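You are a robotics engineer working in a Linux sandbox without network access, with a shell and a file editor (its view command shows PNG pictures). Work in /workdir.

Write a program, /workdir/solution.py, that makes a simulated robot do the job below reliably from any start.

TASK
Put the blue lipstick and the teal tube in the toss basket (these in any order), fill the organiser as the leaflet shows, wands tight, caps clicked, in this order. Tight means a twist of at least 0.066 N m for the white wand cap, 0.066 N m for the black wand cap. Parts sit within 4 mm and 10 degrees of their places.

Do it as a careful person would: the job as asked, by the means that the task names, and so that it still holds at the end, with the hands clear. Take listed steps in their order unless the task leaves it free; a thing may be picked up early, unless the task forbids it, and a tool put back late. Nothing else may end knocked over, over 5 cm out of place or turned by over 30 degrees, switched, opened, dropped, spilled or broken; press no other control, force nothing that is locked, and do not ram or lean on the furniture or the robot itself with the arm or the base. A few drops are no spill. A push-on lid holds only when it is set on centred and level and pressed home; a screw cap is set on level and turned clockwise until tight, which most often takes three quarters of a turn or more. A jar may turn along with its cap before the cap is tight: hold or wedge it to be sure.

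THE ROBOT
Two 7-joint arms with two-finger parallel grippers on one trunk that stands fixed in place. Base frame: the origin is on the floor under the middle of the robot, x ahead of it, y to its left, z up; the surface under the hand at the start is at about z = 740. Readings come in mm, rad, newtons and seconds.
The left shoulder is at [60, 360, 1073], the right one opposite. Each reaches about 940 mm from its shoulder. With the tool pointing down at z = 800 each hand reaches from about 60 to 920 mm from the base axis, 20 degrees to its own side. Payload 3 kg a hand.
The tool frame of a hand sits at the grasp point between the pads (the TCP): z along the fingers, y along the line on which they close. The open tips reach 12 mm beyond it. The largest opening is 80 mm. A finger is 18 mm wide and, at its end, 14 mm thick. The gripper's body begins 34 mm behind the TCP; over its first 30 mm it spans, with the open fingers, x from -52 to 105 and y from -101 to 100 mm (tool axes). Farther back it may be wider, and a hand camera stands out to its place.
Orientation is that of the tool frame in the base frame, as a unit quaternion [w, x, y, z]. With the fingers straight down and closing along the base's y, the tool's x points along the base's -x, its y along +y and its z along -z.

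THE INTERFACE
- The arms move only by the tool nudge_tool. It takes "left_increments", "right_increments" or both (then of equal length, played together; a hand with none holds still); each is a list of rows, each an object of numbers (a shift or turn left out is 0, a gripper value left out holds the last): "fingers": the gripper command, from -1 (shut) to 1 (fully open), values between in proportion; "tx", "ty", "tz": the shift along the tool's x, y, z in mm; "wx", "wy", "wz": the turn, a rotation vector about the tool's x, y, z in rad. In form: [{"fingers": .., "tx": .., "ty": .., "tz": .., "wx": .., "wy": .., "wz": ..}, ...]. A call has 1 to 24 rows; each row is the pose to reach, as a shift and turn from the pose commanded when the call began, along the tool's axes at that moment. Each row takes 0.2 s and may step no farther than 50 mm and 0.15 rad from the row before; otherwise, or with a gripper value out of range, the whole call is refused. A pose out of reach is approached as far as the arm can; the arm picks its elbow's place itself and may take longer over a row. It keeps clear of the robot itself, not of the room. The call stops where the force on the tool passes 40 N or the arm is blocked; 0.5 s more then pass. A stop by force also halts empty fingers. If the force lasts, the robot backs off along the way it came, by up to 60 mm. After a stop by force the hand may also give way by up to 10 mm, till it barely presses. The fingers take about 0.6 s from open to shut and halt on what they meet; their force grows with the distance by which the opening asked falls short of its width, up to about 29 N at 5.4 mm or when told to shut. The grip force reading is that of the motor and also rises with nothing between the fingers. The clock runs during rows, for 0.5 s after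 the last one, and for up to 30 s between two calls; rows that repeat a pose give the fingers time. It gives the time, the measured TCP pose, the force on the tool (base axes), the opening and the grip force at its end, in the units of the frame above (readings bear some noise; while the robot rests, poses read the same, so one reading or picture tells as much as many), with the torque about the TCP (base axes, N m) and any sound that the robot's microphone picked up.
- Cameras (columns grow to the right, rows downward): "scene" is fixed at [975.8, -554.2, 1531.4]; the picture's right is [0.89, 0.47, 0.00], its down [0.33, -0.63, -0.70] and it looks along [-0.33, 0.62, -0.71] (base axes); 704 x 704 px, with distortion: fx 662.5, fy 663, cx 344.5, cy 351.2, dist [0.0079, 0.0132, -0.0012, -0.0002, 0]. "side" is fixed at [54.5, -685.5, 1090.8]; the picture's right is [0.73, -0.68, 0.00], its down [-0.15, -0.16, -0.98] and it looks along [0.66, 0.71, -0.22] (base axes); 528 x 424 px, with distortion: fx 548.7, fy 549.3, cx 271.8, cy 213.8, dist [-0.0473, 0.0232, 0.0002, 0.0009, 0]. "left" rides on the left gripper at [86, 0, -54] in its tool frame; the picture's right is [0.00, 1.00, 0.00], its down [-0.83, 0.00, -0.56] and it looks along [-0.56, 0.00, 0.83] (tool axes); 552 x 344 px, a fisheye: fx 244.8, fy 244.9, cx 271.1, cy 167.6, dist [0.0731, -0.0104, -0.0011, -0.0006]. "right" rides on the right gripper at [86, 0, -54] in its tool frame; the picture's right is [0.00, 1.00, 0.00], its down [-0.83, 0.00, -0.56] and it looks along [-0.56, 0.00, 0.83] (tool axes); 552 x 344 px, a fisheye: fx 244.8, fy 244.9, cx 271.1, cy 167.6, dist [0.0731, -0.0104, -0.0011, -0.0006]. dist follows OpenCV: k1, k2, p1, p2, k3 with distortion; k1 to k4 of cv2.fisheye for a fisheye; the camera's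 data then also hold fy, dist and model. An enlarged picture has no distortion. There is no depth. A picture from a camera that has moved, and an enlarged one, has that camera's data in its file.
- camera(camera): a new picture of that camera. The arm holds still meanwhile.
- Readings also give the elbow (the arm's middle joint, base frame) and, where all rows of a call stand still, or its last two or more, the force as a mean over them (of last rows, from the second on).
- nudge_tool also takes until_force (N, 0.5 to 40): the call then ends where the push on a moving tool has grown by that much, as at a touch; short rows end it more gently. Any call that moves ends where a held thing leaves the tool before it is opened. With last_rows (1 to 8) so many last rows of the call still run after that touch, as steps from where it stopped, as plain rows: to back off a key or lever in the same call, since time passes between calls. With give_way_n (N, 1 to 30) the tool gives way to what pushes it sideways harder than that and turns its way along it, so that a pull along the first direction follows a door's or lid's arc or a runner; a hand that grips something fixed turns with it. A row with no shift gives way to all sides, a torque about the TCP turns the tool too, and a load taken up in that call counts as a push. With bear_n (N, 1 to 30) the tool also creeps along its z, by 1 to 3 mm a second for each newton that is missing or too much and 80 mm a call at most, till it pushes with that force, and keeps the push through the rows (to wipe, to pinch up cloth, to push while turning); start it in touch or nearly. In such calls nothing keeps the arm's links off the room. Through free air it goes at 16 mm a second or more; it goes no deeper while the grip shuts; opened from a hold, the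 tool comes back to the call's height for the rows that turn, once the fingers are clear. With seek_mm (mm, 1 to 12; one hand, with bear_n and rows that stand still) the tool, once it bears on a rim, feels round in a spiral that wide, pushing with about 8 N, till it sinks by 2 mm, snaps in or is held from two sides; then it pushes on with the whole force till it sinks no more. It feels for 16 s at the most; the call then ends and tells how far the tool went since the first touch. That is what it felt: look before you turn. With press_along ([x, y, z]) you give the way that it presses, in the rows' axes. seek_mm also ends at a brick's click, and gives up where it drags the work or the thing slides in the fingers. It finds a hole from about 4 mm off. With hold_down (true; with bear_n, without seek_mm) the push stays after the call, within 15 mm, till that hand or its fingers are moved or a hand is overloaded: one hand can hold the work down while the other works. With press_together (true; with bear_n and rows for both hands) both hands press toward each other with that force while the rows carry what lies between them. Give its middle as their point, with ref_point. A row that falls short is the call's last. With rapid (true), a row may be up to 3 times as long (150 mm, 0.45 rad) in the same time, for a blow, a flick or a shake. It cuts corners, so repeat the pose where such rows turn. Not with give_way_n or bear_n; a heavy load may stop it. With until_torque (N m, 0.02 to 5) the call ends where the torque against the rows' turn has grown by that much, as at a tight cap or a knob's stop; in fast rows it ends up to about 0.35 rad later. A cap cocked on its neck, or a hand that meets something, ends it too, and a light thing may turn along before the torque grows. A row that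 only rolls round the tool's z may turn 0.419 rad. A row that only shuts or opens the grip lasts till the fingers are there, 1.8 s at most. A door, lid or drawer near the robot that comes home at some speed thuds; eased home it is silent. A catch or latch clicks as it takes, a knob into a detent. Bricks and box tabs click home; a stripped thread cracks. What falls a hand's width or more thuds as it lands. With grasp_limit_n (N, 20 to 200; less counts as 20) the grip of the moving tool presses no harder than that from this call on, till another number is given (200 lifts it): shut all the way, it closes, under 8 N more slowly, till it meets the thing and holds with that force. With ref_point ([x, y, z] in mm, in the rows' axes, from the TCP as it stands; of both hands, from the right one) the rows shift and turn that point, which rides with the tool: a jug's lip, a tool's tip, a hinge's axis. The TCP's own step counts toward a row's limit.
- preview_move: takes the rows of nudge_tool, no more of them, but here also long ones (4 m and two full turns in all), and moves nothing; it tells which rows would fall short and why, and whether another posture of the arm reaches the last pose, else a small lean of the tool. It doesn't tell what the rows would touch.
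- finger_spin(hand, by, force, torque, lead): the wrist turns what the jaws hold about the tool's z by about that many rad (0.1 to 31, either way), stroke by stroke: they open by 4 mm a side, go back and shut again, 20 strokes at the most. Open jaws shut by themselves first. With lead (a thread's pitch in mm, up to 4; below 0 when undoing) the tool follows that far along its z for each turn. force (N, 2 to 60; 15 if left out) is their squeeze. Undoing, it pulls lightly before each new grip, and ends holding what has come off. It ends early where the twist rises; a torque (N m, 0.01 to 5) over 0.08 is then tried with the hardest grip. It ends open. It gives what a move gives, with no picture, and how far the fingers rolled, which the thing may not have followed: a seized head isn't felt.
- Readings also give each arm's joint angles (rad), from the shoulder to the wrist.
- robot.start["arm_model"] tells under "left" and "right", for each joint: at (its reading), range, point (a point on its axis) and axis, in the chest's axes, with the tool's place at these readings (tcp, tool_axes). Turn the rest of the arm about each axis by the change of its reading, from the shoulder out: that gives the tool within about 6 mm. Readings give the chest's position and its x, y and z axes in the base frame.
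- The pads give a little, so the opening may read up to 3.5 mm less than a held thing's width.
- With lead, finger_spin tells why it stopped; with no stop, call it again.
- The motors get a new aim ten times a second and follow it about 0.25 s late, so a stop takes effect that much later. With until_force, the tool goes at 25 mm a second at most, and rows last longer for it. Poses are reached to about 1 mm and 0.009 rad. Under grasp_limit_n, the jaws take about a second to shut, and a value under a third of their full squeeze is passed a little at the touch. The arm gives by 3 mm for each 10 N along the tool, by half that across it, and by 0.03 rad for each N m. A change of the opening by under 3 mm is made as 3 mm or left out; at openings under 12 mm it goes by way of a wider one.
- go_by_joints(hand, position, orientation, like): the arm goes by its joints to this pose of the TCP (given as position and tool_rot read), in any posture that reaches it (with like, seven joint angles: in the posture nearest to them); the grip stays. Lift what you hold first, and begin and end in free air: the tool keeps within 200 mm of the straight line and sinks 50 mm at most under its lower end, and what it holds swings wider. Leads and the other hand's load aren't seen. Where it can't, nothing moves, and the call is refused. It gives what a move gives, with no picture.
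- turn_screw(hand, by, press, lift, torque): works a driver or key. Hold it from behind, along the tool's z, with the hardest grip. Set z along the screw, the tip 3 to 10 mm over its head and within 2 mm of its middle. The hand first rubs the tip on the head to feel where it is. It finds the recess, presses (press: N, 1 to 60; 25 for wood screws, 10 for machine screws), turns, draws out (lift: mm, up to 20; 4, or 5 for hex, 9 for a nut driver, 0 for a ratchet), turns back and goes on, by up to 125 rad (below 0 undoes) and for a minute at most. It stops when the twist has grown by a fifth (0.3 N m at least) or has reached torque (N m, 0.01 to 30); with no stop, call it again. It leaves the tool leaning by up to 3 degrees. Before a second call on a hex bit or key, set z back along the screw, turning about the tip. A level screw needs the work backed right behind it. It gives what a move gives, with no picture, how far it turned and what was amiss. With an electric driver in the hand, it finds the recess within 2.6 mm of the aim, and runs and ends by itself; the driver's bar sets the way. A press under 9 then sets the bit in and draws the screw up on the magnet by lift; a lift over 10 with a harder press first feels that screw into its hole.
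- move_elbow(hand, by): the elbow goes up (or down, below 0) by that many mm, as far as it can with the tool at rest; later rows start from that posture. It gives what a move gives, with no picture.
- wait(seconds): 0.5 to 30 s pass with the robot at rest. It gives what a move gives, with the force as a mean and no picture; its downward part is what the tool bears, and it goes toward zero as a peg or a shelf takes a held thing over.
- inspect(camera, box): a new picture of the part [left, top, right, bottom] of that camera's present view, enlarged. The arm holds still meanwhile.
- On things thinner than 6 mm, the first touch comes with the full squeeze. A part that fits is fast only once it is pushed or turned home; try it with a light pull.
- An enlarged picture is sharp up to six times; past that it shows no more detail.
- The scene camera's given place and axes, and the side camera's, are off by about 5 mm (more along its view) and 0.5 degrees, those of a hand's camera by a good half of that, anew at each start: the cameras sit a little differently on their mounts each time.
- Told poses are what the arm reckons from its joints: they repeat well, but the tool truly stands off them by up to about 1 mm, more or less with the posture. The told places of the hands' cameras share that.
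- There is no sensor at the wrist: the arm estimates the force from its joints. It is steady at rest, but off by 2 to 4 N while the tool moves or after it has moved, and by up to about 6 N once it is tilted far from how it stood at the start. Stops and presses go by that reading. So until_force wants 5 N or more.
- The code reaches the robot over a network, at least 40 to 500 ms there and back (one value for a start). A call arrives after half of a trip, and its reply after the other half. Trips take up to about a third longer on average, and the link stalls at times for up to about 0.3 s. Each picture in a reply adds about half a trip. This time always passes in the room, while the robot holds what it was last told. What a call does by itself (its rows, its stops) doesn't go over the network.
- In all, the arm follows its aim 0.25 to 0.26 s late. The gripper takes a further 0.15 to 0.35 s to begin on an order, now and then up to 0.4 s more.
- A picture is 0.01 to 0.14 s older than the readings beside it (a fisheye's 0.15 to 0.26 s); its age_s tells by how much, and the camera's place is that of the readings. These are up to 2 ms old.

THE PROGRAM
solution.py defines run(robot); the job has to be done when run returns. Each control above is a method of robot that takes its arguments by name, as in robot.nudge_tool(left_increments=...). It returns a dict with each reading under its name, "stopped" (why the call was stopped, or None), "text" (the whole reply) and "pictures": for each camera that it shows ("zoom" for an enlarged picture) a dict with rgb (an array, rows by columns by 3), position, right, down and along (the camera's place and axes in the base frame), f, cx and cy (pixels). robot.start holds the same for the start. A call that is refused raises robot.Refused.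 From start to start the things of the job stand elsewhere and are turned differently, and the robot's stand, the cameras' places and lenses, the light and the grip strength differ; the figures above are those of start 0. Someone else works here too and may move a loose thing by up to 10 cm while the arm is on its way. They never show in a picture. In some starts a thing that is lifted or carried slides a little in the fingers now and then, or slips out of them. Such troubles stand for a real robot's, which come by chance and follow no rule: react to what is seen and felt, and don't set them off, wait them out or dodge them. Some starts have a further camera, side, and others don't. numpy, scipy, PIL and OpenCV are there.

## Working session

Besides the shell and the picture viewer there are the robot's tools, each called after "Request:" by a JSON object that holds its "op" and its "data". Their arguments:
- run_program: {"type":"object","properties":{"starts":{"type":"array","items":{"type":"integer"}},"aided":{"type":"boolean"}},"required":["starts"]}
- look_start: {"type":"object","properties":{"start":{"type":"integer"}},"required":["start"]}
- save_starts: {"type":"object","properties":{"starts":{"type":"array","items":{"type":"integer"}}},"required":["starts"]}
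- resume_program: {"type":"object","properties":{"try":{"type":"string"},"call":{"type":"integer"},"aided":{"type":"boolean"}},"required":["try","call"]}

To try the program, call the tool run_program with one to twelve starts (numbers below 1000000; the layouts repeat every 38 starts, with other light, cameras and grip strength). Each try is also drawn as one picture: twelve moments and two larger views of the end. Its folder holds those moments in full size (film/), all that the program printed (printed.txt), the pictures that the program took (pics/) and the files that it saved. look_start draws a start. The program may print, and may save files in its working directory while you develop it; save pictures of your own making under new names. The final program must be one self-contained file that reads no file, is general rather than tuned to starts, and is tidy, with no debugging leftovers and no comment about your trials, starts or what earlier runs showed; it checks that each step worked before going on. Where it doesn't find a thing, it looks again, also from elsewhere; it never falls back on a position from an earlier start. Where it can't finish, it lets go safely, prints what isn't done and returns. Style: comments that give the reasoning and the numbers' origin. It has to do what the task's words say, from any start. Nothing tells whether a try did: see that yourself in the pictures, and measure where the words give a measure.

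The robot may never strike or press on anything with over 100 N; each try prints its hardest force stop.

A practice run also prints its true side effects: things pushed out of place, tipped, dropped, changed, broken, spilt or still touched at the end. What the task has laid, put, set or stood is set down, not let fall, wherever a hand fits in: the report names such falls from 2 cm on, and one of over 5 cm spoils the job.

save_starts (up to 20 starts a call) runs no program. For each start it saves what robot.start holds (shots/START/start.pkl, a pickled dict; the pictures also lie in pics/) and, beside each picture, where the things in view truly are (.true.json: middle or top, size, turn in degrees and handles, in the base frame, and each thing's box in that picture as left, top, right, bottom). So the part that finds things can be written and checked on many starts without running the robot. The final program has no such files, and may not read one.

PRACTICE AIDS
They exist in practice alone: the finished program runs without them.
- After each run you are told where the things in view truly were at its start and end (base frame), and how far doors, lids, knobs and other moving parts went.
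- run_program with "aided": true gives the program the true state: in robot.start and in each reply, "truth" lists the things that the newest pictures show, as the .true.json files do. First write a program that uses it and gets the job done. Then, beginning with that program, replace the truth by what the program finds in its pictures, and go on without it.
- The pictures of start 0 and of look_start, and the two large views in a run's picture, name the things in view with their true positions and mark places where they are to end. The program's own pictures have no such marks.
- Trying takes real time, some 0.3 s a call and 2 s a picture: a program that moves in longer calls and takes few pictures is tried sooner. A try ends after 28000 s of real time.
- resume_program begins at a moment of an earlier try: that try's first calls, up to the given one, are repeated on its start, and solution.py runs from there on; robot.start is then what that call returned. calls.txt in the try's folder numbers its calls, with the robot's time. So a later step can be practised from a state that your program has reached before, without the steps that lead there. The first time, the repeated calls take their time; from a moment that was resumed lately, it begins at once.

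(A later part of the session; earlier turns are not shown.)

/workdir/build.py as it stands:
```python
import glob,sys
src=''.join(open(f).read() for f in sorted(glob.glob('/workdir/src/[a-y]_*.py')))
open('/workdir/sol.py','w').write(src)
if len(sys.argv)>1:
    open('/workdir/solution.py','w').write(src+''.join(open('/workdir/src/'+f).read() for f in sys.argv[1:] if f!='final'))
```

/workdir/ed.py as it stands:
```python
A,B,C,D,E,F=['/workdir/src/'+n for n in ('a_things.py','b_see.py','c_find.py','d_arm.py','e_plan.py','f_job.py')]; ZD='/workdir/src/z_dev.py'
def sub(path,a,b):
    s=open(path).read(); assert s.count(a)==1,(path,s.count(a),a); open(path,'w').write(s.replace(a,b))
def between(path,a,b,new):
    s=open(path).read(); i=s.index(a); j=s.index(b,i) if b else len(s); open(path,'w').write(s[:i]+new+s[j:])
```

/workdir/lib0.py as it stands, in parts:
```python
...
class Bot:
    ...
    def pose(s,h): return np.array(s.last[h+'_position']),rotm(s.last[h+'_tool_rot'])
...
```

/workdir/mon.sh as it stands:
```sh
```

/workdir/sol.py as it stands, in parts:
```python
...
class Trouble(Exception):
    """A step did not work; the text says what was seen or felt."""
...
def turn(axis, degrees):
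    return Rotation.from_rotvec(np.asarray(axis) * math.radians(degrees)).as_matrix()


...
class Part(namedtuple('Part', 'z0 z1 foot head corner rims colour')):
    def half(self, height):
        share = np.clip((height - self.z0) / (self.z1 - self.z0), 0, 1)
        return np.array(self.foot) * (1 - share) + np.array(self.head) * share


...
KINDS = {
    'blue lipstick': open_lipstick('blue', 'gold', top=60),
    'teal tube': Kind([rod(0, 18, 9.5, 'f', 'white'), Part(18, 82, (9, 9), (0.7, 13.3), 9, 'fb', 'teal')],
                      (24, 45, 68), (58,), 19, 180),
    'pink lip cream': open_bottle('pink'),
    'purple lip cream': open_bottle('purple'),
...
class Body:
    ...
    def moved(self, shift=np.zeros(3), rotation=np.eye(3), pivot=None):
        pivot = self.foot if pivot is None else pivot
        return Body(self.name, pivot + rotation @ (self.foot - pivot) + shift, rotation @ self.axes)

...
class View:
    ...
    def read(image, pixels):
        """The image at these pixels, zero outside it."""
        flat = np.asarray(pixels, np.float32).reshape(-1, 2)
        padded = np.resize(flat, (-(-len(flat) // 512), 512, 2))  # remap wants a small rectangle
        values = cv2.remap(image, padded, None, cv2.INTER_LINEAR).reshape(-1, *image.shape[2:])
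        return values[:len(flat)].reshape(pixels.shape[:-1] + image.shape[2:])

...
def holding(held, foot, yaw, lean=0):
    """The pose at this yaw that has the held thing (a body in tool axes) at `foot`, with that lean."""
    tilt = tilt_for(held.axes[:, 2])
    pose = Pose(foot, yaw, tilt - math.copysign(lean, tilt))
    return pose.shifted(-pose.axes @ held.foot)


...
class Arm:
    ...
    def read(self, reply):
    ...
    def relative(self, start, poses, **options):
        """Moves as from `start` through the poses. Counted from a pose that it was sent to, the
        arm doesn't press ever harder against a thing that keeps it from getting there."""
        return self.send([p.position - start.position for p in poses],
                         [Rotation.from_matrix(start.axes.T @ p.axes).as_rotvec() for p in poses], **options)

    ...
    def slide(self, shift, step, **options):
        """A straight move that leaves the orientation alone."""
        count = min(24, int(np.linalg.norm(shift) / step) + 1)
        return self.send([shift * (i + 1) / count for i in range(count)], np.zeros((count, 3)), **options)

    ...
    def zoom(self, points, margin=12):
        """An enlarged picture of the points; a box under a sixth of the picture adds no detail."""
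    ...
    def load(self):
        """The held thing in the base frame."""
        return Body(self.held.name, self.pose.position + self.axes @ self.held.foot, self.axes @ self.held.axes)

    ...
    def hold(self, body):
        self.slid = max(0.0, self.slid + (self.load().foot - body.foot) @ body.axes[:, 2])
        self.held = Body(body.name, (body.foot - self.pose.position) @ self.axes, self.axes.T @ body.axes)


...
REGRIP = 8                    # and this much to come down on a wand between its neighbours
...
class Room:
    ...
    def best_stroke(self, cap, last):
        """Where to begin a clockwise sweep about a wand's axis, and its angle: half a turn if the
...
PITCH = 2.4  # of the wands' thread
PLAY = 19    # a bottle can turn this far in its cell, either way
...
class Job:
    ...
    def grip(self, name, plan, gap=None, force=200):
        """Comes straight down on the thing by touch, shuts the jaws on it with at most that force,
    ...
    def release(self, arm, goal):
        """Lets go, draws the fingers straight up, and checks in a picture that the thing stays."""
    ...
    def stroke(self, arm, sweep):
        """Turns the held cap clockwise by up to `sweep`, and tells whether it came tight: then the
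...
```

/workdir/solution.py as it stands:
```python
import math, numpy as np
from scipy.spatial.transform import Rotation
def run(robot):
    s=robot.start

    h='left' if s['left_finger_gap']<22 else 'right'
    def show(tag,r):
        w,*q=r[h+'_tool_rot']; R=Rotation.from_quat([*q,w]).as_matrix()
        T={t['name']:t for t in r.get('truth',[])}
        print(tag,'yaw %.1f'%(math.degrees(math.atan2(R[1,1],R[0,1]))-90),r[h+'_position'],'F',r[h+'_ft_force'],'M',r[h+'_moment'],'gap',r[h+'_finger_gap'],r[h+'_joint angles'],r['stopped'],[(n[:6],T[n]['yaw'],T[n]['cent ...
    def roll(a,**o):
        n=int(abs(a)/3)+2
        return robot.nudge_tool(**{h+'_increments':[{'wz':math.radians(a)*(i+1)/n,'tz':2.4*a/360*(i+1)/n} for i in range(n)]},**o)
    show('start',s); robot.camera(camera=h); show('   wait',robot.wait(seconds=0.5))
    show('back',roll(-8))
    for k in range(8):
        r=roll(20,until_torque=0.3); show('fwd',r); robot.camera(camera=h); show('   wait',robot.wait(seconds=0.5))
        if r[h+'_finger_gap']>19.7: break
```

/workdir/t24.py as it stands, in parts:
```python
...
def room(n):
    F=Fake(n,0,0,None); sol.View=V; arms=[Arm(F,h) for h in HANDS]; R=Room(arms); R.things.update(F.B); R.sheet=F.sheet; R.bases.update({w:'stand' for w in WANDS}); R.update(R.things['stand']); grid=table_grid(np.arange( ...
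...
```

Request:
{"op": "resume_program", "data": {"try": "037_start212", "call": 575, "aided": true}}

```text
start 212: the program ran to its end; ended at 1066 s after 27 calls; force stops 0; side effects: kept purple/cap is still touched; picture: runs/039_start212/film.png
truly, at the start (base frame, mm): blue lipstick middle [729.0, 337.0, 770.0], turned 125.0 degrees; toss basket top [694.0, -283.0, 742.0], turned 26.0 degrees; teal tube middle [675.0, 251.0, 781.0], turned -101.0 degrees; marble organiser middle [622.0, 5.0, 755.0], turned -40.0 degrees; gold satin lipstick middle [726.0, 173.0, 774.0], turned 122.0 degrees; black satin lipstick middle [554.0, 161.0, 774.0], turned -87.0 degrees; red satin lipstick middle [874.0, 116.0, 774.0], turned 58.0 degrees; green satin lipstick middle [832.0, 172.0, 778.0], turned -88.0 degrees; pink lip cream middle [658.0, -177.0, 773.0], turned 32.0 degrees; orange lip cream middle [694.0, -133.0, 789.0], turned -83.0 degrees; purple lip cream middle [837.0, 49.0, 773.0], turned 98.0 degrees; brown lip cream middle [766.0, -109.0, 789.0], turned -114.0 degrees; gold lipstick cap middle [886.0, -15.0, 762.0], turned 164.0 degrees; black lipstick cap middle [764.0, 84.0, 762.0], turned 160.0 degrees; red lipstick cap middle [547.0, 215.0, 762.0], turned 25.0 degrees; white wand cap middle [812.0, -164.0, 795.0], turned -90.0 degrees
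truly, at the end (base frame, mm): blue lipstick middle [717.0, -273.0, 772.0], turned -160.0 degrees; toss basket top [694.0, -283.0, 742.0], turned 25.0 degrees; teal tube middle [671.0, -290.0, 783.0], turned -52.0 degrees; marble organiser middle [622.0, 5.0, 755.0], turned -40.0 degrees; gold satin lipstick middle [726.0, 173.0, 774.0], turned 122.0 degrees; black satin lipstick middle [554.0, 161.0, 774.0], turned -87.0 degrees; red satin lipstick middle [874.0, 116.0, 774.0], turned 58.0 degrees; green satin lipstick middle [832.0, 172.0, 778.0], turned -88.0 degrees; pink lip cream middle [593.0, 63.0, 783.0], turned -40.0 degrees; orange lip cream middle [624.0, 37.0, 799.0], turned 49.0 degrees; purple lip cream middle [654.0, 12.0, 783.0], turned 121.0 degrees; brown lip cream middle [684.0, -13.0, 799.0], turned -40.0 degrees; gold lipstick cap middle [481.0, -219.0, 762.0], turned -27.0 degrees; black lipstick cap middle [764.0, 84.0, 762.0], turned 160.0 degrees; red lipstick cap middle [547.0, 215.0, 762.0], turned 25.0 degrees; white wand cap middle [593.0, 63.0, 805.0], turned 141.0 degrees
8, 0.888, 1.169] None [('purple', 122.0, 783.0), ('brown ', -40.0, 799.0), ('orange', 49.0, 799.0)]
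   wait yaw -47.0 [654.4, 11.9, 846.4] F [0.7, 0.2, 0.5] M [-0.02, 0.59, -0.05] gap 18.6 [0.895, 0.796, -0.414, 1.546, 0.38, 0.89, 1.169] None [('purple', 122.0, 783.0), ('brown ', -40.0, 799.0), ('orange', 49.0, 799.0)]
fwd yaw -59.7 [654.4, 11.9, 846.4] F [1.3, 1.1, 0.2] M [-0.04, 0.31, 0.05] gap 18.6 [0.941, 0.81, -0.471, 1.546, 0.435, 0.897, 1.363] stopped in row 7 (right hand): the torque grew by the amount asked; the commanded pose is now the measured one [('purple', 121.0, 783.0), ('brown ', -40.0, 799.0), ('orange', 49.0, 799.0)]
   wait yaw -59.7 [654.4, 12.1, 846.4] F [1.9, 0.6, 0.1] M [-0.08, 0.29, 0.07] gap 18.6 [0.942, 0.812, -0.471, 1.546, 0.433, 0.897, 1.363] None [('purple', 121.0, 783.0), ('brown ', -40.0, 799.0), ('orange', 49.0, 799.0)]
fwd yaw -60.7 [654.1, 12.3, 846.4] F [2.1, 0.8, 0.4] M [-0.21, 0.44, 0.07] gap 18.6 [0.944, 0.81, -0.473, 1.548, 0.433, 0.894, 1.382] stopped in row 3 (right hand): the torque grew by the amount asked; the commanded pose is now the measured one [('purple', 121.0, 783.0), ('brown ', -40.0, 799.0), ('orange', 49.0, 799.0)]
   wait yaw -60.7 [654.1, 12.4, 846.4] F [2.0, 0.5, 0.3] M [-0.21, 0.44, 0.11] gap 18.6 [0.944, 0.81, -0.473, 1.548, 0.431, 0.894, 1.379] None [('purple', 121.0, 783.0), ('brown ', -40.0, 799.0), ('orange', 49.0, 799.0)]
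fwd yaw -62.9 [654.0, 12.4, 846.3] F [2.0, -0.2, 1.0] M [0.0, 0.33, 0.07] gap 18.9 [0.949, 0.812, -0.478, 1.55, 0.436, 0.894, 1.419] stopped in row 3 (right hand): the torque grew by the amount asked; the commanded pose is now the measured one [('purple', 121.0, 783.0), ('brown ', -40.0, 799.0), ('orange', 49.0, 799.0)]
   wait yaw -62.8 [654.0, 12.4, 846.3] F [2.0, -0.4, 0.8] M [-0.02, 0.34, 0.11] gap 18.9 [0.949, 0.812, -0.478, 1.55, 0.436, 0.894, 1.415] None [('purple', 121.0, 783.0), ('brown ', -40.0, 799.0), ('orange', 49.0, 799.0)]
fwd yaw -69.8 [654.0, 11.9, 846.4] F [2.8, 1.4, 0.1] M [-0.11, 0.43, 0.26] gap 20.1 [0.963, 0.815, -0.496, 1.553, 0.454, 0.892, 1.527] stopped in row 4 (right hand): the torque grew by the amount asked; the commanded pose is now the measured one [('purple', 121.0, 783.0), ('brown ', -40.0, 799.0), ('orange', 49.0, 799.0)]
   wait yaw -69.6 [654.0, 11.9, 846.4] F [2.6, 1.1, -0.1] M [-0.1, 0.44, 0.36] gap 20.1 [0.962, 0.815, -0.494, 1.553, 0.454, 0.892, 1.524] None [('purple', 121.0, 783.0), ('brown ', -40.0, 799.0), ('orange', 49.0, 799.0)]
```

```bash
cd /workdir; cut -c1-260 runs/039_start212/printed.txt | grep -v "   wait" | sed -E "s/\[0\.[0-9]+, 0\.[0-9]+, -0[^]]*\]//; s/\(right hand\).*measured one//"; python build.py final
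```

```text
start yaw 24.8 [654.7, 11.5, 846.5] F [2.5, 1.6, 2.4] M [-0.23, 0.31, 0.04] gap 18.6  stopped in row 7  [('purple', 13
back yaw 32.6 [655.3, 11.4, 846.5] F [0.0, 1.1, 1.7] M [-0.03, 0.11, -0.13] gap 18.6  None [('purple', 138.0, 783.0), ('brown ', -40.0, 799.0), ('orange', 49.0, 799.0)]
fwd yaw 13.0 [654.0, 11.9, 846.6] F [1.3, 2.1, 0.7] M [-0.05, 0.59, 0.1] gap 18.6  None [('purple', 123.0, 783.0), ('brown ', -40.0, 799.0), ('orange', 49.0, 799.0)]
fwd yaw -7.1 [654.3, 11.6, 846.6] F [-0.5, 1.8, 0.8] M [-0.01, 0.48, 0.15] gap 18.6  None [('purple', 123.0, 783.0), ('brown ', -40.0, 799.0), ('orange', 49.0, 799.0)]
fwd yaw -27.2 [654.4, 11.6, 846.5] F [-0.3, 2.4, 1.0] M [-0.06, 0.42, -0.06] gap 18.6  None [('purple', 123.0, 783.0), ('brown ', -40.0, 799.0), ('orange', 49.0, 799.0)]
fwd yaw -47.0 [654.2, 12.0, 846.4] F [-0.3, 0.6, 0.5] M [-0.04, 0.58, -0.04] gap 18.6  None [('purple', 122.0, 783.0), ('brown ', -40.0, 799.0), ('orange', 49.0, 799.0)]
fwd yaw -59.7 [654.4, 11.9, 846.4] F [1.3, 1.1, 0.2] M [-0.04, 0.31, 0.05] gap 18.6  stopped in row 7  [('purple', 121
fwd yaw -60.7 [654.1, 12.3, 846.4] F [2.1, 0.8, 0.4] M [-0.21, 0.44, 0.07] gap 18.6  stopped in row 3  [('purple', 121
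fwd yaw -62.9 [654.0, 12.4, 846.3] F [2.0, -0.2, 1.0] M [0.0, 0.33, 0.07] gap 18.9  stopped in row 3  [('purple', 121.
fwd yaw -69.8 [654.0, 11.9, 846.4] F [2.8, 1.4, 0.1] M [-0.11, 0.43, 0.26] gap 20.1  stopped in row 4  [('purple', 12
```

```bash
cd /workdir; cat > p18.py <<'E'
from ed import *
between(F,"    def stroke(self, arm, sweep):","    # ------------------------------------------------------------------------- the whole",'''    def stroke(self, arm, sweep):
        """Turns the held cap clockwise by up to `sweep`, and tells whether it came tight. The bottle
        turns along until its cell stops it, so it is turned back square afterwards.
        The twist read is off by up to 0.3 N m, so it only serves to end a step early. The proof is
        that the square cap pries the jaws apart: 20 N on flats 13 mm wide hold over 0.25 N m."""
        start, foot, gap = arm.pose, arm.load().foot, arm.gap

        def turned():
            return start.yaw - arm.pose.yaw

        def lag():
            """Of the cap behind the hand: a square of 19 grows a mm wider for every 6 degrees."""
            return 6 * max(arm.gap - gap, 0)

        def roll(to, **options):
            angles = np.linspace(turned(), to, int(abs(to - turned()) / 3) + 3)
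            poses = [holding(arm.held, foot - PITCH * angle / 360 * Z, start.yaw - angle) for angle in angles]
            return arm.relative(poses[0], poses[1:], **options)['stopped']

        arm.slide(-0.7 * Z, 1)  # a light push, so that the thread takes
        for _ in range(30):
            if roll(min(turned() + 20, sweep), until_torque=0.3) and lag() < 5:
                roll(min(turned() + 8, sweep))
            if lag() >= 5:
                square = turned() - lag() - PLAY
                for _ in range(3):  # on the way back the jaws may shut flat on the cap again, or stay askew
                    if turned() - lag() > square + 2:
                        roll(square + lag())
                arm.hold(arm.load().moved(rotation=turn(Z, lag())))
                return True
            if turned() > sweep - 2:
                break
        return False

    def tighten(self, name):
        """The thread takes a turn and a half. A stop well before that is tried with a new grip."""
        stops = 0
        while self.turned[name] < 1100:
            plan, sweep = self.room.best_stroke(self.things[name], self.active)
            self.grip(name, plan, KINDS[name].width + REGRIP, force=20)
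            arm, yaw = plan.arm, plan.arm.pose.yaw
            stops = stops + 1 if self.stroke(arm, sweep) else 0
            self.turned[name] += max(yaw - arm.pose.yaw, 20)
            self.release(arm, self.seat._replace(foot=self.seat.foot - PITCH * min(self.turned[name] / 360, 1.5) * Z))
            if stops > (self.turned[name] < 510):
                return self.fastened.add(name)
        raise Trouble(f'the {name} turns without coming tight')

''')
E
python p18.py; python build.py final; sed -n 38,85p mock.py | cut -c1-260
python - <<'E'
import glob,json,numpy as np,math,cv2
d='runs/037_start214/'
calls=[l.split() for l in open(d+'calls.txt')]
ins=[int(c[0]) for c in calls if c[3]=='inspect']
fs=sorted(glob.glob(d+'pics/*zoom.png'))
print(len(ins),len(fs)); print([(a,int(f.split('/')[-1][:3])) for a,f in zip(ins,fs)][-32:])
E
```

```text
        for _ in range(200):
            p=np.r_[b.foot[:2]+[s.rnd.uniform(-r,r),s.rnd.uniform(-r,r)],TABLE]; c=resting(b.name,p,s.rnd.uniform(-180,180),b.lying)
            if p[0]>350 and not under_leaflet(s.leaflet,c.skin,0).any() and all(o.distance(c.skin).min()>1 for n,o in s.B.items() if n!=b.name): return c
    def nudge_tool(s,left_increments=None,right_increments=None,until_force=None,until_torque=None,grasp_limit_n=None):
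        h='left' if left_increments else 'right'; rows=left_increments or right_increments; P0,R0=s.P[h].copy(),s.R[h].copy(); text=''; assert 1<=len(rows)<=24
        arm=s.job.arms[HANDS.index(h)]
        for row in rows:
            P=P0+R0@[row.get(k,0) for k in('tx','ty','tz')]; R=R0@Rotation.from_rotvec([row.get(k,0) for k in('wx','wy','wz')]).as_matrix()
            assert np.linalg.norm(P-s.P[h])<=50 and Rotation.from_matrix(R.T@s.R[h]).magnitude()<=.15,'row too long'
            if 'fingers' in row:
                assert -1<=row['fingers']<=1; g=40*(row['fingers']+1)
                if h in s.held and g>s.gap[h]:
                    b=s.B[s.held.pop(h).name]; z,base=s.floor(b)
                    if b.foot[2]-z>3: s.events.append('DROP %s %.0f'%(b.name,b.foot[2]-z))
                    s.B[b.name]=resting(b.name,(*b.foot[:2],z-GIRTH*b.lying),b.yaw,b.lying) if b.name!='stand' else b
                if g==0 and h not in s.held:
                    n=min(s.B,key=lambda n:s.B[n].distance(P+5*R[:,2])+5*(n in('basket','organiser','stand')))
                    if s.B[n].distance(P+5*R[:,2])<4:
                        b=s.B[n]; up=b.axes[:,2]@R; k=np.cross(up,unit(up*(1,0,1))); b=b.moved(rotation=R@Rotation.from_rotvec(unit(k)*math.asin(min(1,np.linalg.norm(k)))).as_matrix()@R.T,pivot=b.point(b.local(P)[2]*Z)); s.held[h]=Body(n,(b.foot-P)@R,R.T@b.axe
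                        s.lose=s.calls+s.rnd.randint(3,6) if s.rnd.random()<s.slip and s.floor(b)[1] in(None,'stand') else -1
                    else: s.events.append('MISS')
                if g or h not in s.held: s.gap[h]=g
            stop=None
            if h in s.held:
                H=s.held[h]; b=Body(H.name,P+R@H.foot,R@H.axes); z,base=s.floor(b); old=s.B[H.name]
                if H.name in WANDS and base and 'cream' in base and b.foot[2]<z+3:
                    s.turned[H.name]=s.turned.get(H.name,0)+wrap(old.yaw-b.yaw)
                    if s.turned[H.name]>558: s.tight.add(H.name); stop='torque' if until_torque else None
                elif b.foot[2]<z-1.5 and not until_force: s.events.append('RAM '+H.name)
                if b.foot[2]<z and until_force:
                    P=P+(z-b.foot[2])*Z; b=b.moved((z-b.foot[2])*Z); stop='touch'
                    if H.name in CAPS and base and until_force>15 and H.name not in s.snapped: text='heard: snap'; s.snapped.add(H.name)
                s.B[H.name]=b
                if H.name=='stand':
                    for w in WANDS:
                        if old.distance(s.B[w].foot)<0: s.B[w]=wand_in(b,w)
                if s.calls==s.lose:
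                    del s.held[h]; s.gap[h]=0; s.B[H.name]=s.spot(resting(H.name,b.foot,0,True),70) or s.spot(resting(H.name,b.foot,0,True),150); stop='the held thing left the tool'; s.events.append('slip '+H.name)
            hooked=h not in s.held and s.B['organiser'].distance(s.P[h]+10*R[:,2])<0 or h not in s.held and s.B['organiser'].distance(P+10*R[:,2])<0
            if hooked and abs(P[2]-s.P[h][2])<.3:
                s.B['organiser']=s.B['organiser'].moved((P-s.P[h])*(1,1,0))
                for n,o in s.B.items():
                    if n!='organiser' and s.B['organiser'].distance(o.skin).min()<0: s.events.append('DRAGHIT '+n)
            s.P[h],s.R[h]=P,R
            pose=Pose(P,arm.pose.yaw+wrap(bearing(R[:,1])-90-arm.pose.yaw),math.degrees(math.atan2(-R[2,0],-R[2,2])))
            if arm.stretch(pose)>722 or abs(arm.twist(pose))>170: s.events.append('REACH %d %d'%(arm.stretch(pose),arm.twist(pose)))
            if P[2]<1010:
                me=s.held[h].name if h in s.held else None
102 102
[(580, 634), (592, 646), (598, 653), (606, 661), (614, 669), (617, 672), (629, 685), (635, 691), (641, 697), (649, 705), (652, 709), (664, 721), (668, 725), (673, 730), (683, 740), (688, 746), (746, 805), (798, 858), (804, 864), (814, 875), (819, 880), (836, 897), (840, 901), (845, 906), (855, 917), (858, 920), (877, 939), (880, 942), (885, 947), (893, 955), (896, 958), (911, 974)]
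```

```bash
cd /workdir && python build.py final && wc -l solution.py && awk 'length>120' solution.py | wc -l && python -c "import ast;ast.parse(open('solution.py').read())" && grep -n "def stroke" -A75 solution.py; ps aux | grep mon.sh | head
```

```text
2188 solution.py
0
2044:    def stroke(self, arm, sweep):
2045-        """Turns the held cap clockwise by up to `sweep`, and tells whether it came tight. The bottle
2046-        turns along until its cell stops it, so it is turned back square afterwards.
2047-        The twist read is off by up to 0.3 N m, so it only serves to end a step early. The proof is
2048-        that the square cap pries the jaws apart: 20 N on flats 13 mm wide hold over 0.25 N m."""
2049-        start, foot, gap = arm.pose, arm.load().foot, arm.gap
2050-
2051-        def turned():
2052-            return start.yaw - arm.pose.yaw
2053-
2054-        def lag():
2055-            """Of the cap behind the hand: a square of 19 grows a mm wider for every 6 degrees."""
2056-            return 6 * max(arm.gap - gap, 0)
2057-
2058-        def roll(to, **options):
2059-            angles = np.linspace(turned(), to, int(abs(to - turned()) / 3) + 3)
2060-            poses = [holding(arm.held, foot - PITCH * angle / 360 * Z, start.yaw - angle) for angle in angles]
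2061-            return arm.relative(poses[0], poses[1:], **options)['stopped']
2062-
2063-        arm.slide(-0.7 * Z, 1)  # a light push, so that the thread takes
2064-        for _ in range(30):
2065-            if roll(min(turned() + 20, sweep), until_torque=0.3) and lag() < 5:
2066-                roll(min(turned() + 8, sweep))
2067-            if lag() >= 5:
2068-                square = turned() - lag() - PLAY
2069-                for _ in range(3):  # on the way back the jaws may shut flat on the cap again, or stay askew
2070-                    if turned() - lag() > square + 2:
2071-                        roll(square + lag())
2072-                arm.hold(arm.load().moved(rotation=turn(Z, lag())))
2073-                return True
2074-            if turned() > sweep - 2:
2075-                break
2076-        return False
2077-
2078-    def tighten(self, name):
2079-        """The thread takes a turn and a half. A stop well before that is tried with a new grip."""
2080-        stops = 0
2081-        while self.turned[name] < 1100:
2082-            plan, sweep = self.room.best_stroke(self.things[name], self.active)
2083-            self.grip(name, plan, KINDS[name].width + REGRIP, force=20)
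2084-            arm, yaw = plan.arm, plan.arm.pose.yaw
2085-            stops = stops + 1 if self.stroke(arm, sweep) else 0
2086-            self.turned[name] += max(yaw - arm.pose.yaw, 20)
2087-            self.release(arm, self.seat._replace(foot=self.seat.foot - PITCH * min(self.turned[name] / 360, 1.5) * Z))
2088-            if stops > (self.turned[name] < 510):
2089-                return self.fastened.add(name)
2090-        raise Trouble(f'the {name} turns without coming tight')
2091-
2092-    # ------------------------------------------------------------------------- the whole
2093-    def prepare(self):
2094-        """Drags the organiser nearer, once, if the hands could hardly work where it stands, and
2095-        sets aside what they could hardly get at later."""
2096-        if not self.dragged and self.room.organiser_is_awkward():
2097-            self.clear_way('organiser', lambda room: room.best_hook()[0].cost)
2098-            if self.room.best_hook()[0].arm:
2099-                self.drag_organiser()
2100-        for name in self.room.hemmed_in():
2101-            self.clear_way(name, lambda room: room.aside(name)[1].cost)
2102-            self.move(name, self.room.aside)
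2103-
2104-    def bring(self, name):
2105-        for _ in range(5):
2106-            if name not in self.things:
2107-                raise Trouble(f'the {name} is not found')
2108-            if self.room.bases.get(name) == BASES[name]:
2109-                break
2110-            self.clear_way(name, lambda room: room.route(name)[1].cost)
2111-            if self.things[name].lying and self.room.route(name)[1].cost == math.inf:
2112-                self.clear_way(name, lambda room: room.best_push(name)[0].cost)
2113-                self.push(name)
2114-            self.move(name, self.room.route)
2115-        else:
2116-            raise Trouble(f'the {name} does not get to its place')
2117-        if name in WANDS and name not in self.fastened:
2118-            self.tighten(name)
2119-        if name in CAPS and name not in self.fastened:
agent    10370  0.0  0.1   5392  4168 ?        S    Dec24   0:00 sh mon.sh
agent    15171  0.0  0.0   4320  2684 ?        S    00:27   0:00 grep mon.sh
```

Request:
{"op": "run_program", "data": {"starts": [217,218,219,220,221,222]}}

```text
start 217: the program ran to its end; ended at 1613 s after 1003 calls; force stops 0; side effects: none; picture: runs/040_start217/film.png
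truly, at the start (base frame, mm): blue lipstick middle [570.0, 231.0, 770.0], turned -90.0 degrees; toss basket top [608.0, -265.0, 742.0], turned -90.0 degrees; teal tube middle [613.0, 387.0, 781.0], turned -68.0 degrees; marble organiser middle [598.0, 49.0, 755.0], turned -86.0 degrees; gold satin lipstick middle [672.0, 229.0, 774.0], turned -15.0 degrees; black satin lipstick middle [684.0, 155.0, 774.0], turned 126.0 degrees; red satin lipstick middle [473.0, 307.0, 774.0], turned 171.0 degrees; green satin lipstick middle [763.0, -2.0, 778.0], turned -45.0 degrees; pink lip cream middle [785.0, -195.0, 773.0], turned 32.0 degrees; orange lip cream middle [563.0, -111.0, 789.0], turned -108.0 degrees; purple lip cream middle [694.0, 74.0, 773.0], turned 148.0 degrees; brown lip cream middle [511.0, -82.0, 789.0], turned -99.0 degrees; gold lipstick cap middle [544.0, 270.0, 762.0], turned 102.0 degrees; black lipstick cap middle [428.0, 417.0, 762.0], turned 51.0 degrees; red lipstick cap middle [464.0, 219.0, 762.0], turned -175.0 degrees; white wand cap middle [732.0, -64.0, 795.0], turned -71.0 degrees
truly, at the end (base frame, mm): blue lipstick middle [608.0, -241.0, 772.0], turned -167.0 degrees; toss basket top [608.0, -265.0, 742.0], turned -90.0 degrees; teal tube middle [607.0, -289.0, 783.0], turned -136.0 degrees; marble organiser middle [598.0, 49.0, 755.0], turned -86.0 degrees; gold satin lipstick middle [575.0, 107.0, 784.0], turned 98.0 degrees; black satin lipstick middle [576.0, 67.0, 784.0], turned -121.0 degrees; red satin lipstick middle [580.0, 27.0, 784.0], turned -56.0 degrees; green satin lipstick middle [582.0, -12.0, 788.0], turned -77.0 degrees; pink lip cream middle [620.0, 111.0, 783.0], turned 3.0 degrees; orange lip cream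 middle [623.0, 70.0, 799.0], turned -176.0 degrees; purple lip cream middle [625.0, 31.0, 783.0], turned 93.0 degrees; brown lip cream middle [628.0, -9.0, 799.0], turned -86.0 degrees; gold lipstick cap middle [575.0, 107.0, 804.0], turned -156.0 degrees; black lipstick cap middle [576.0, 67.0, 804.0], turned 91.0 degrees; red lipstick cap middle [580.0, 27.0, 804.0], turned 122.0 degrees; white wand cap middle [620.0, 111.0, 805.0], turned 93.0 degrees
Looking again: the white wand cap stays 41 mm above its place.
All is in its place.

start 218: the program ran to its end; ended at 1666 s after 863 calls; force stops 0; side effects: none; picture: runs/040_start218/film.png
truly, at the start (base frame, mm): blue lipstick middle [745.0, 272.0, 770.0], turned -52.0 degrees; toss basket top [574.0, -202.0, 742.0], turned -103.0 degrees; teal tube middle [802.0, 196.0, 781.0], turned -66.0 degrees; marble organiser middle [823.0, 10.0, 755.0], turned 87.0 degrees; gold satin lipstick middle [726.0, 214.0, 774.0], turned 159.0 degrees; black satin lipstick middle [707.0, 337.0, 774.0], turned 115.0 degrees; red satin lipstick middle [612.0, 102.0, 774.0], turned -57.0 degrees; green satin lipstick middle [647.0, 197.0, 778.0], turned 109.0 degrees; pink lip cream middle [693.0, 54.0, 773.0], turned -40.0 degrees; orange lip cream middle [620.0, -36.0, 789.0], turned -101.0 degrees; purple lip cream middle [676.0, -161.0, 773.0], turned 136.0 degrees; brown lip cream middle [727.0, -86.0, 789.0], turned -57.0 degrees; gold lipstick cap middle [662.0, 4.0, 762.0], turned 46.0 degrees; black lipstick cap middle [832.0, 244.0, 762.0], turned 31.0 degrees; red lipstick cap middle [593.0, 282.0, 762.0], turned -121.0 degrees; white wand cap middle [792.0, -180.0, 795.0], turned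 -90.0 degrees
truly, at the end (base frame, mm): blue lipstick middle [580.0, -179.0, 772.0], turned -55.0 degrees; toss basket top [574.0, -202.0, 742.0], turned -103.0 degrees; teal tube middle [569.0, -225.0, 783.0], turned -61.0 degrees; marble organiser middle [786.0, 28.0, 755.0], turned 88.0 degrees; gold satin lipstick middle [803.0, -32.0, 784.0], turned -51.0 degrees; black satin lipstick middle [806.0, 7.0, 784.0], turned -171.0 degrees; red satin lipstick middle [807.0, 47.0, 784.0], turned 24.0 degrees; green satin lipstick middle [807.0, 87.0, 788.0], turned 166.0 degrees; pink lip cream middle [758.0, -31.0, 783.0], turned -3.0 degrees; orange lip cream middle [760.0, 10.0, 799.0], turned -2.0 degrees; purple lip cream middle [761.0, 50.0, 783.0], turned -92.0 degrees; brown lip cream middle [761.0, 89.0, 799.0], turned -92.0 degrees; gold lipstick cap middle [803.0, -32.0, 804.0], turned 47.0 degrees; black lipstick cap middle [806.0, 7.0, 804.0], turned 4.0 degrees; red lipstick cap middle [807.0, 47.0, 804.0], turned -54.0 degrees; white wand cap middle [758.0, -31.0, 805.0], turned 87.0 degrees
All is in its place.

start 219: the program ran to its end; ended at 1642 s after 839 calls; force stops 0; side effects: none; picture: runs/040_start219/film.png
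truly, at the start (base frame, mm): blue lipstick middle [602.0, 249.0, 770.0], turned 56.0 degrees; toss basket top [708.0, -265.0, 742.0], turned -90.0 degrees; teal tube middle [846.0, 294.0, 781.0], turned -70.0 degrees; marble organiser middle [764.0, 108.0, 755.0], turned -92.0 degrees; gold satin lipstick middle [854.0, 59.0, 774.0], turned 117.0 degrees; black satin lipstick middle [609.0, 114.0, 774.0], turned 40.0 degrees; red satin lipstick middle [594.0, 34.0, 774.0], turned 129.0 degrees; green satin lipstick middle [774.0, -23.0, 778.0], turned -139.0 degrees; pink lip cream middle [603.0, -150.0, 773.0], turned -136.0 degrees; orange lip cream middle [667.0, -50.0, 789.0], turned -115.0 degrees; purple lip cream middle [651.0, 58.0, 773.0], turned -99.0 degrees; brown lip cream middle [719.0, -112.0, 789.0], turned -95.0 degrees; gold lipstick cap middle [773.0, 275.0, 762.0], turned -167.0 degrees; black lipstick cap middle [671.0, 301.0, 762.0], turned -9.0 degrees; red lipstick cap middle [658.0, 243.0, 762.0], turned 82.0 degrees; white wand cap middle [819.0, -105.0, 795.0], turned -94.0 degrees
truly, at the end (base frame, mm): blue lipstick middle [710.0, -243.0, 772.0], turned -59.0 degrees; toss basket top [708.0, -265.0, 742.0], turned -90.0 degrees; teal tube middle [709.0, -290.0, 783.0], turned -132.0 degrees; marble organiser middle [764.0, 108.0, 755.0], turned -92.0 degrees; gold satin lipstick middle [746.0, 169.0, 784.0], turned -114.0 degrees; black satin lipstick middle [744.0, 129.0, 784.0], turned -177.0 degrees; red satin lipstick middle [743.0, 90.0, 784.0], turned -95.0 degrees; green satin lipstick middle [742.0, 50.0, 788.0], turned -166.0 degrees; pink lip cream middle [792.0, 167.0, 783.0], turned 178.0 degrees; orange lip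 cream middle [792.0, 127.0, 799.0], turned -93.0 degrees; purple lip cream middle [789.0, 88.0, 783.0], turned 176.0 degrees; brown lip cream middle [788.0, 47.0, 799.0], turned -92.0 degrees; gold lipstick cap middle [746.0, 169.0, 804.0], turned -134.0 degrees; black lipstick cap middle [744.0, 129.0, 804.0], turned 51.0 degrees; red lipstick cap middle [743.0, 90.0, 804.0], turned 86.0 degrees; white wand cap middle [792.0, 167.0, 805.0], turned -2.0 degrees
All is in its place.

start 220: the program ran to its end; ended at 1497 s after 750 calls; force stops 0; side effects: none; picture: runs/040_start220/film.png
truly, at the start (base frame, mm): blue lipstick middle [602.0, 356.0, 770.0], turned 138.0 degrees; toss basket top [697.0, -172.0, 742.0], turned -4.0 degrees; teal tube middle [758.0, 434.0, 781.0], turned -81.0 degrees; marble organiser middle [625.0, 119.0, 755.0], turned -179.0 degrees; gold satin lipstick middle [551.0, 10.0, 774.0], turned -93.0 degrees; black satin lipstick middle [764.0, -5.0, 774.0], turned 18.0 degrees; red satin lipstick middle [647.0, 366.0, 774.0], turned 130.0 degrees; green satin lipstick middle [478.0, 166.0, 778.0], turned 51.0 degrees; pink lip cream middle [444.0, -61.0, 773.0], turned -174.0 degrees; orange lip cream middle [583.0, -51.0, 789.0], turned -83.0 degrees; purple lip cream middle [627.0, 16.0, 773.0], turned 86.0 degrees; brown lip cream middle [633.0, -99.0, 789.0], turned -91.0 degrees; gold lipstick cap middle [686.0, 221.0, 762.0], turned -46.0 degrees; black lipstick cap middle [606.0, 480.0, 762.0], turned 53.0 degrees; red lipstick cap middle [736.0, 253.0, 762.0], turned -123.0 degrees; white wand cap middle [691.0, -13.0, 795.0], turned -72.0 degrees
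truly, at the end (base frame, mm): blue lipstick middle [722.0, -173.0, 772.0], turned -34.0 degrees; toss basket top [697.0, -172.0, 742.0], turned -4.0 degrees; teal tube middle [671.0, -170.0, 783.0], turned 130.0 degrees; marble organiser middle [625.0, 119.0, 755.0], turned -179.0 degrees; gold satin lipstick middle [686.0, 139.0, 784.0], turned 111.0 degrees; black satin lipstick middle [645.0, 140.0, 784.0], turned -53.0 degrees; red satin lipstick middle [605.0, 139.0, 784.0], turned 159.0 degrees; green satin lipstick middle [565.0, 139.0, 788.0], turned 61.0 degrees; pink lip cream middle [686.0, 93.0, 783.0], turned -179.0 degrees; orange lip cream middle [646.0, 92.0, 799.0], turned -90.0 degrees; purple lip cream middle [605.0, 93.0, 783.0], turned 91.0 degrees; brown lip cream middle [565.0, 92.0, 799.0], turned -90.0 degrees; gold lipstick cap middle [686.0, 139.0, 804.0], turned -37.0 degrees; black lipstick cap middle [645.0, 140.0, 804.0], turned 36.0 degrees; red lipstick cap middle [605.0, 139.0, 804.0], turned 139.0 degrees; white wand cap middle [686.0, 93.0, 805.0], turned -178.0 degrees
All is in its place.

start 221: the program ran to its end; ended at 1303 s after 804 calls; force stops 0; side effects: none; picture: runs/040_start221/film.png
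truly, at the start (base frame, mm): blue lipstick middle [760.0, 415.0, 770.0], turned 127.0 degrees; toss basket top [507.0, -142.0, 742.0], turned -149.0 degrees; teal tube middle [684.0, 331.0, 781.0], turned -55.0 degrees; marble organiser middle [549.0, 190.0, 755.0], turned -72.0 degrees; gold satin lipstick middle [573.0, 348.0, 774.0], turned -99.0 degrees; black satin lipstick middle [465.0, 400.0, 774.0], turned 45.0 degrees; red satin lipstick middle [702.0, 1.0, 774.0], turned -40.0 degrees; green satin lipstick middle [668.0, 151.0, 778.0], turned -30.0 degrees; pink lip cream middle [751.0, 49.0, 773.0], turned 58.0 degrees; orange lip cream middle [512.0, 42.0, 789.0], turned -54.0 degrees; purple lip cream middle [503.0, -41.0, 773.0], turned 14.0 degrees; brown lip cream middle [656.0, 6.0, 789.0], turned -87.0 degrees; gold lipstick cap middle [770.0, 157.0, 762.0], turned -131.0 degrees; black lipstick cap middle [770.0, 204.0, 762.0], turned 164.0 degrees; red lipstick cap middle [677.0, 286.0, 762.0], turned -14.0 degrees; white wand cap middle [713.0, -82.0, 795.0], turned -84.0 degrees
truly, at the end (base frame, mm): blue lipstick middle [528.0, -130.0, 772.0], turned 171.0 degrees; toss basket top [507.0, -142.0, 742.0], turned -149.0 degrees; teal tube middle [486.0, -155.0, 783.0], turned -100.0 degrees; marble organiser middle [549.0, 190.0, 755.0], turned -72.0 degrees; gold satin lipstick middle [512.0, 241.0, 784.0], turned 92.0 degrees; black satin lipstick middle [523.0, 203.0, 784.0], turned -89.0 degrees; red satin lipstick middle [535.0, 165.0, 784.0], turned 97.0 degrees; green satin lipstick middle [549.0, 127.0, 788.0], turned -126.0 degrees; pink lip cream middle [555.0, 254.0, 783.0], turned 17.0 degrees; orange lip cream middle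 [568.0, 216.0, 799.0], turned -72.0 degrees; purple lip cream middle [581.0, 178.0, 783.0], turned -72.0 degrees; brown lip cream middle [593.0, 140.0, 799.0], turned -72.0 degrees; gold lipstick cap middle [512.0, 241.0, 804.0], turned -78.0 degrees; black lipstick cap middle [523.0, 203.0, 804.0], turned 160.0 degrees; red lipstick cap middle [535.0, 165.0, 804.0], turned -29.0 degrees; white wand cap middle [555.0, 254.0, 805.0], turned 107.0 degrees
All is in its place.

start 222: the program ran to its end; ended at 1379 s after 758 calls; force stops 0; side effects: none; picture: runs/040_start222/film.png
truly, at the start (base frame, mm): blue lipstick middle [557.0, 306.0, 770.0], turned 73.0 degrees; toss basket top [658.0, -265.0, 742.0], turned -90.0 degrees; teal tube middle [732.0, 336.0, 781.0], turned -68.0 degrees; marble organiser middle [765.0, 100.0, 755.0], turned 66.0 degrees; gold satin lipstick middle [567.0, 143.0, 774.0], turned -35.0 degrees; black satin lipstick middle [687.0, 272.0, 774.0], turned -42.0 degrees; red satin lipstick middle [472.0, 2.0, 774.0], turned 27.0 degrees; green satin lipstick middle [684.0, 353.0, 778.0], turned 23.0 degrees; pink lip cream middle [757.0, -157.0, 773.0], turned -34.0 degrees; orange lip cream middle [624.0, -48.0, 789.0], turned -108.0 degrees; purple lip cream middle [568.0, 50.0, 773.0], turned 4.0 degrees; brown lip cream middle [632.0, -130.0, 789.0], turned -120.0 degrees; gold lipstick cap middle [855.0, 430.0, 762.0], turned -106.0 degrees; black lipstick cap middle [504.0, 103.0, 762.0], turned 73.0 degrees; red lipstick cap middle [648.0, 88.0, 762.0], turned 171.0 degrees; white wand cap middle [751.0, -57.0, 795.0], turned -78.0 degrees
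truly, at the end (base frame, mm): blue lipstick middle [658.0, -242.0, 772.0], turned 137.0 degrees; toss basket top [658.0, -265.0, 742.0], turned -90.0 degrees; teal tube middle [658.0, -289.0, 783.0], turned -134.0 degrees; marble organiser middle [765.0, 100.0, 755.0], turned 66.0 degrees; gold satin lipstick middle [760.0, 37.0, 784.0], turned 14.0 degrees; black satin lipstick middle [776.0, 74.0, 784.0], turned -12.0 degrees; red satin lipstick middle [791.0, 110.0, 784.0], turned 93.0 degrees; green satin lipstick middle [807.0, 147.0, 788.0], turned 74.0 degrees; pink lip cream middle [718.0, 55.0, 783.0], turned -25.0 degrees; orange lip cream middle [733.0, 91.0, 799.0], turned -114.0 degrees; purple lip cream middle [750.0, 129.0, 783.0], turned 65.0 degrees; brown lip cream middle [765.0, 166.0, 799.0], turned -114.0 degrees; gold lipstick cap middle [760.0, 37.0, 804.0], turned -160.0 degrees; black lipstick cap middle [776.0, 74.0, 804.0], turned 81.0 degrees; red lipstick cap middle [791.0, 110.0, 804.0], turned 134.0 degrees; white wand cap middle [718.0, 55.0, 805.0], turned 65.0 degrees
All is in its place.
```

```bash
cd /workdir && ls runs/040_start217 && ls runs/040_start217/pics | wc -l && sed -n 1,12p runs/040_start217/calls.txt && sed -n 380,470p runs/040_start217/calls.txt | cut -c1-200; ls t5*.py t6*.py 2>/dev/null
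```

```text
calls.txt
film
film.png
pics
printed.txt
solution.py
292
1 1.1 s wait
2 2.1 s wait
3 3.3 s nudge_tool
4 4.1 s nudge_tool
5 5.3 s nudge_tool
6 8.6 s nudge_tool
7 11.4 s nudge_tool
8 12.5 s wait
9 12.6 s camera
10 15.4 s nudge_tool
11 16.5 s wait
12 16.6 s camera
380 625.1 s nudge_tool
381 626.2 s wait
382 626.3 s camera
383 629.1 s nudge_tool
384 630.2 s wait
385 630.2 s camera
386 632.3 s nudge_tool
387 634.5 s nudge_tool
388 637.5 s nudge_tool
389 638.7 s wait
390 638.8 s camera
391 641.6 s nudge_tool
392 642.7 s wait
393 642.8 s camera
394 646.8 s nudge_tool
395 647.9 s wait
396 648.0 s camera
397 653.4 s nudge_tool
398 655.0 s nudge_tool
399 656.0 s wait
400 656.1 s camera
401 660.1 s nudge_tool
402 661.2 s wait
403 661.3 s camera
404 664.1 s nudge_tool
405 665.2 s wait
406 665.2 s camera
407 680.1 s nudge_tool
408 681.2 s wait
409 681.3 s inspect
410 683.7 s nudge_tool
411 686.6 s nudge_tool
412 687.7 s wait
413 687.8 s inspect
414 688.9 s nudge_tool
415 690.7 s nudge_tool
416 692.2 s nudge_tool
417 693.3 s wait
418 695.1 s nudge_tool
419 697.9 s nudge_tool
420 699.0 s wait
421 699.0 s inspect
422 702.5 s nudge_tool
423 703.6 s wait
424 704.7 s wait
425 704.8 s inspect
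426 707.0 s nudge_tool
427 707.9 s nudge_tool
428 708.9 s nudge_tool
429 709.9 s nudge_tool
430 710.9 s nudge_tool
431 711.8 s nudge_tool
432 712.8 s nudge_tool
433 713.6 s nudge_tool
434 714.5 s nudge_tool
435 715.5 s nudge_tool
436 716.5 s nudge_tool
437 717.3 s nudge_tool
438 718.5 s nudge_tool
439 719.4 s nudge_tool
440 720.2 s nudge_tool
441 721.4 s nudge_tool
442 722.4 s nudge_tool
443 723.4 s nudge_tool
444 724.2 s nudge_tool
445 725.3 s nudge_tool
446 726.3 s nudge_tool
447 727.3 s nudge_tool
448 731.5 s nudge_tool
449 733.1 s nudge_tool
450 734.5 s nudge_tool
451 735.5 s wait
452 735.6 s inspect
453 737.3 s nudge_tool
454 738.3 s nudge_tool
455 739.4 s wait
456 740.4 s wait
457 740.5 s inspect
458 741.6 s nudge_tool
459 743.4 s nudge_tool
460 745.2 s nudge_tool
461 746.3 s wait
462 747.0 s nudge_tool
463 749.2 s nudge_tool
464 751.5 s nudge_tool
465 754.7 s nudge_tool
466 756.1 s nudge_tool
467 758.6 s nudge_tool
468 759.8 s nudge_tool
469 761.4 s nudge_tool
470 762.6 s nudge_tool
t5.py
t50.py
t51.py
t52.py
t53.py
t54.py
t55.py
t56.py
t57.py
t58.py
t6.py
```

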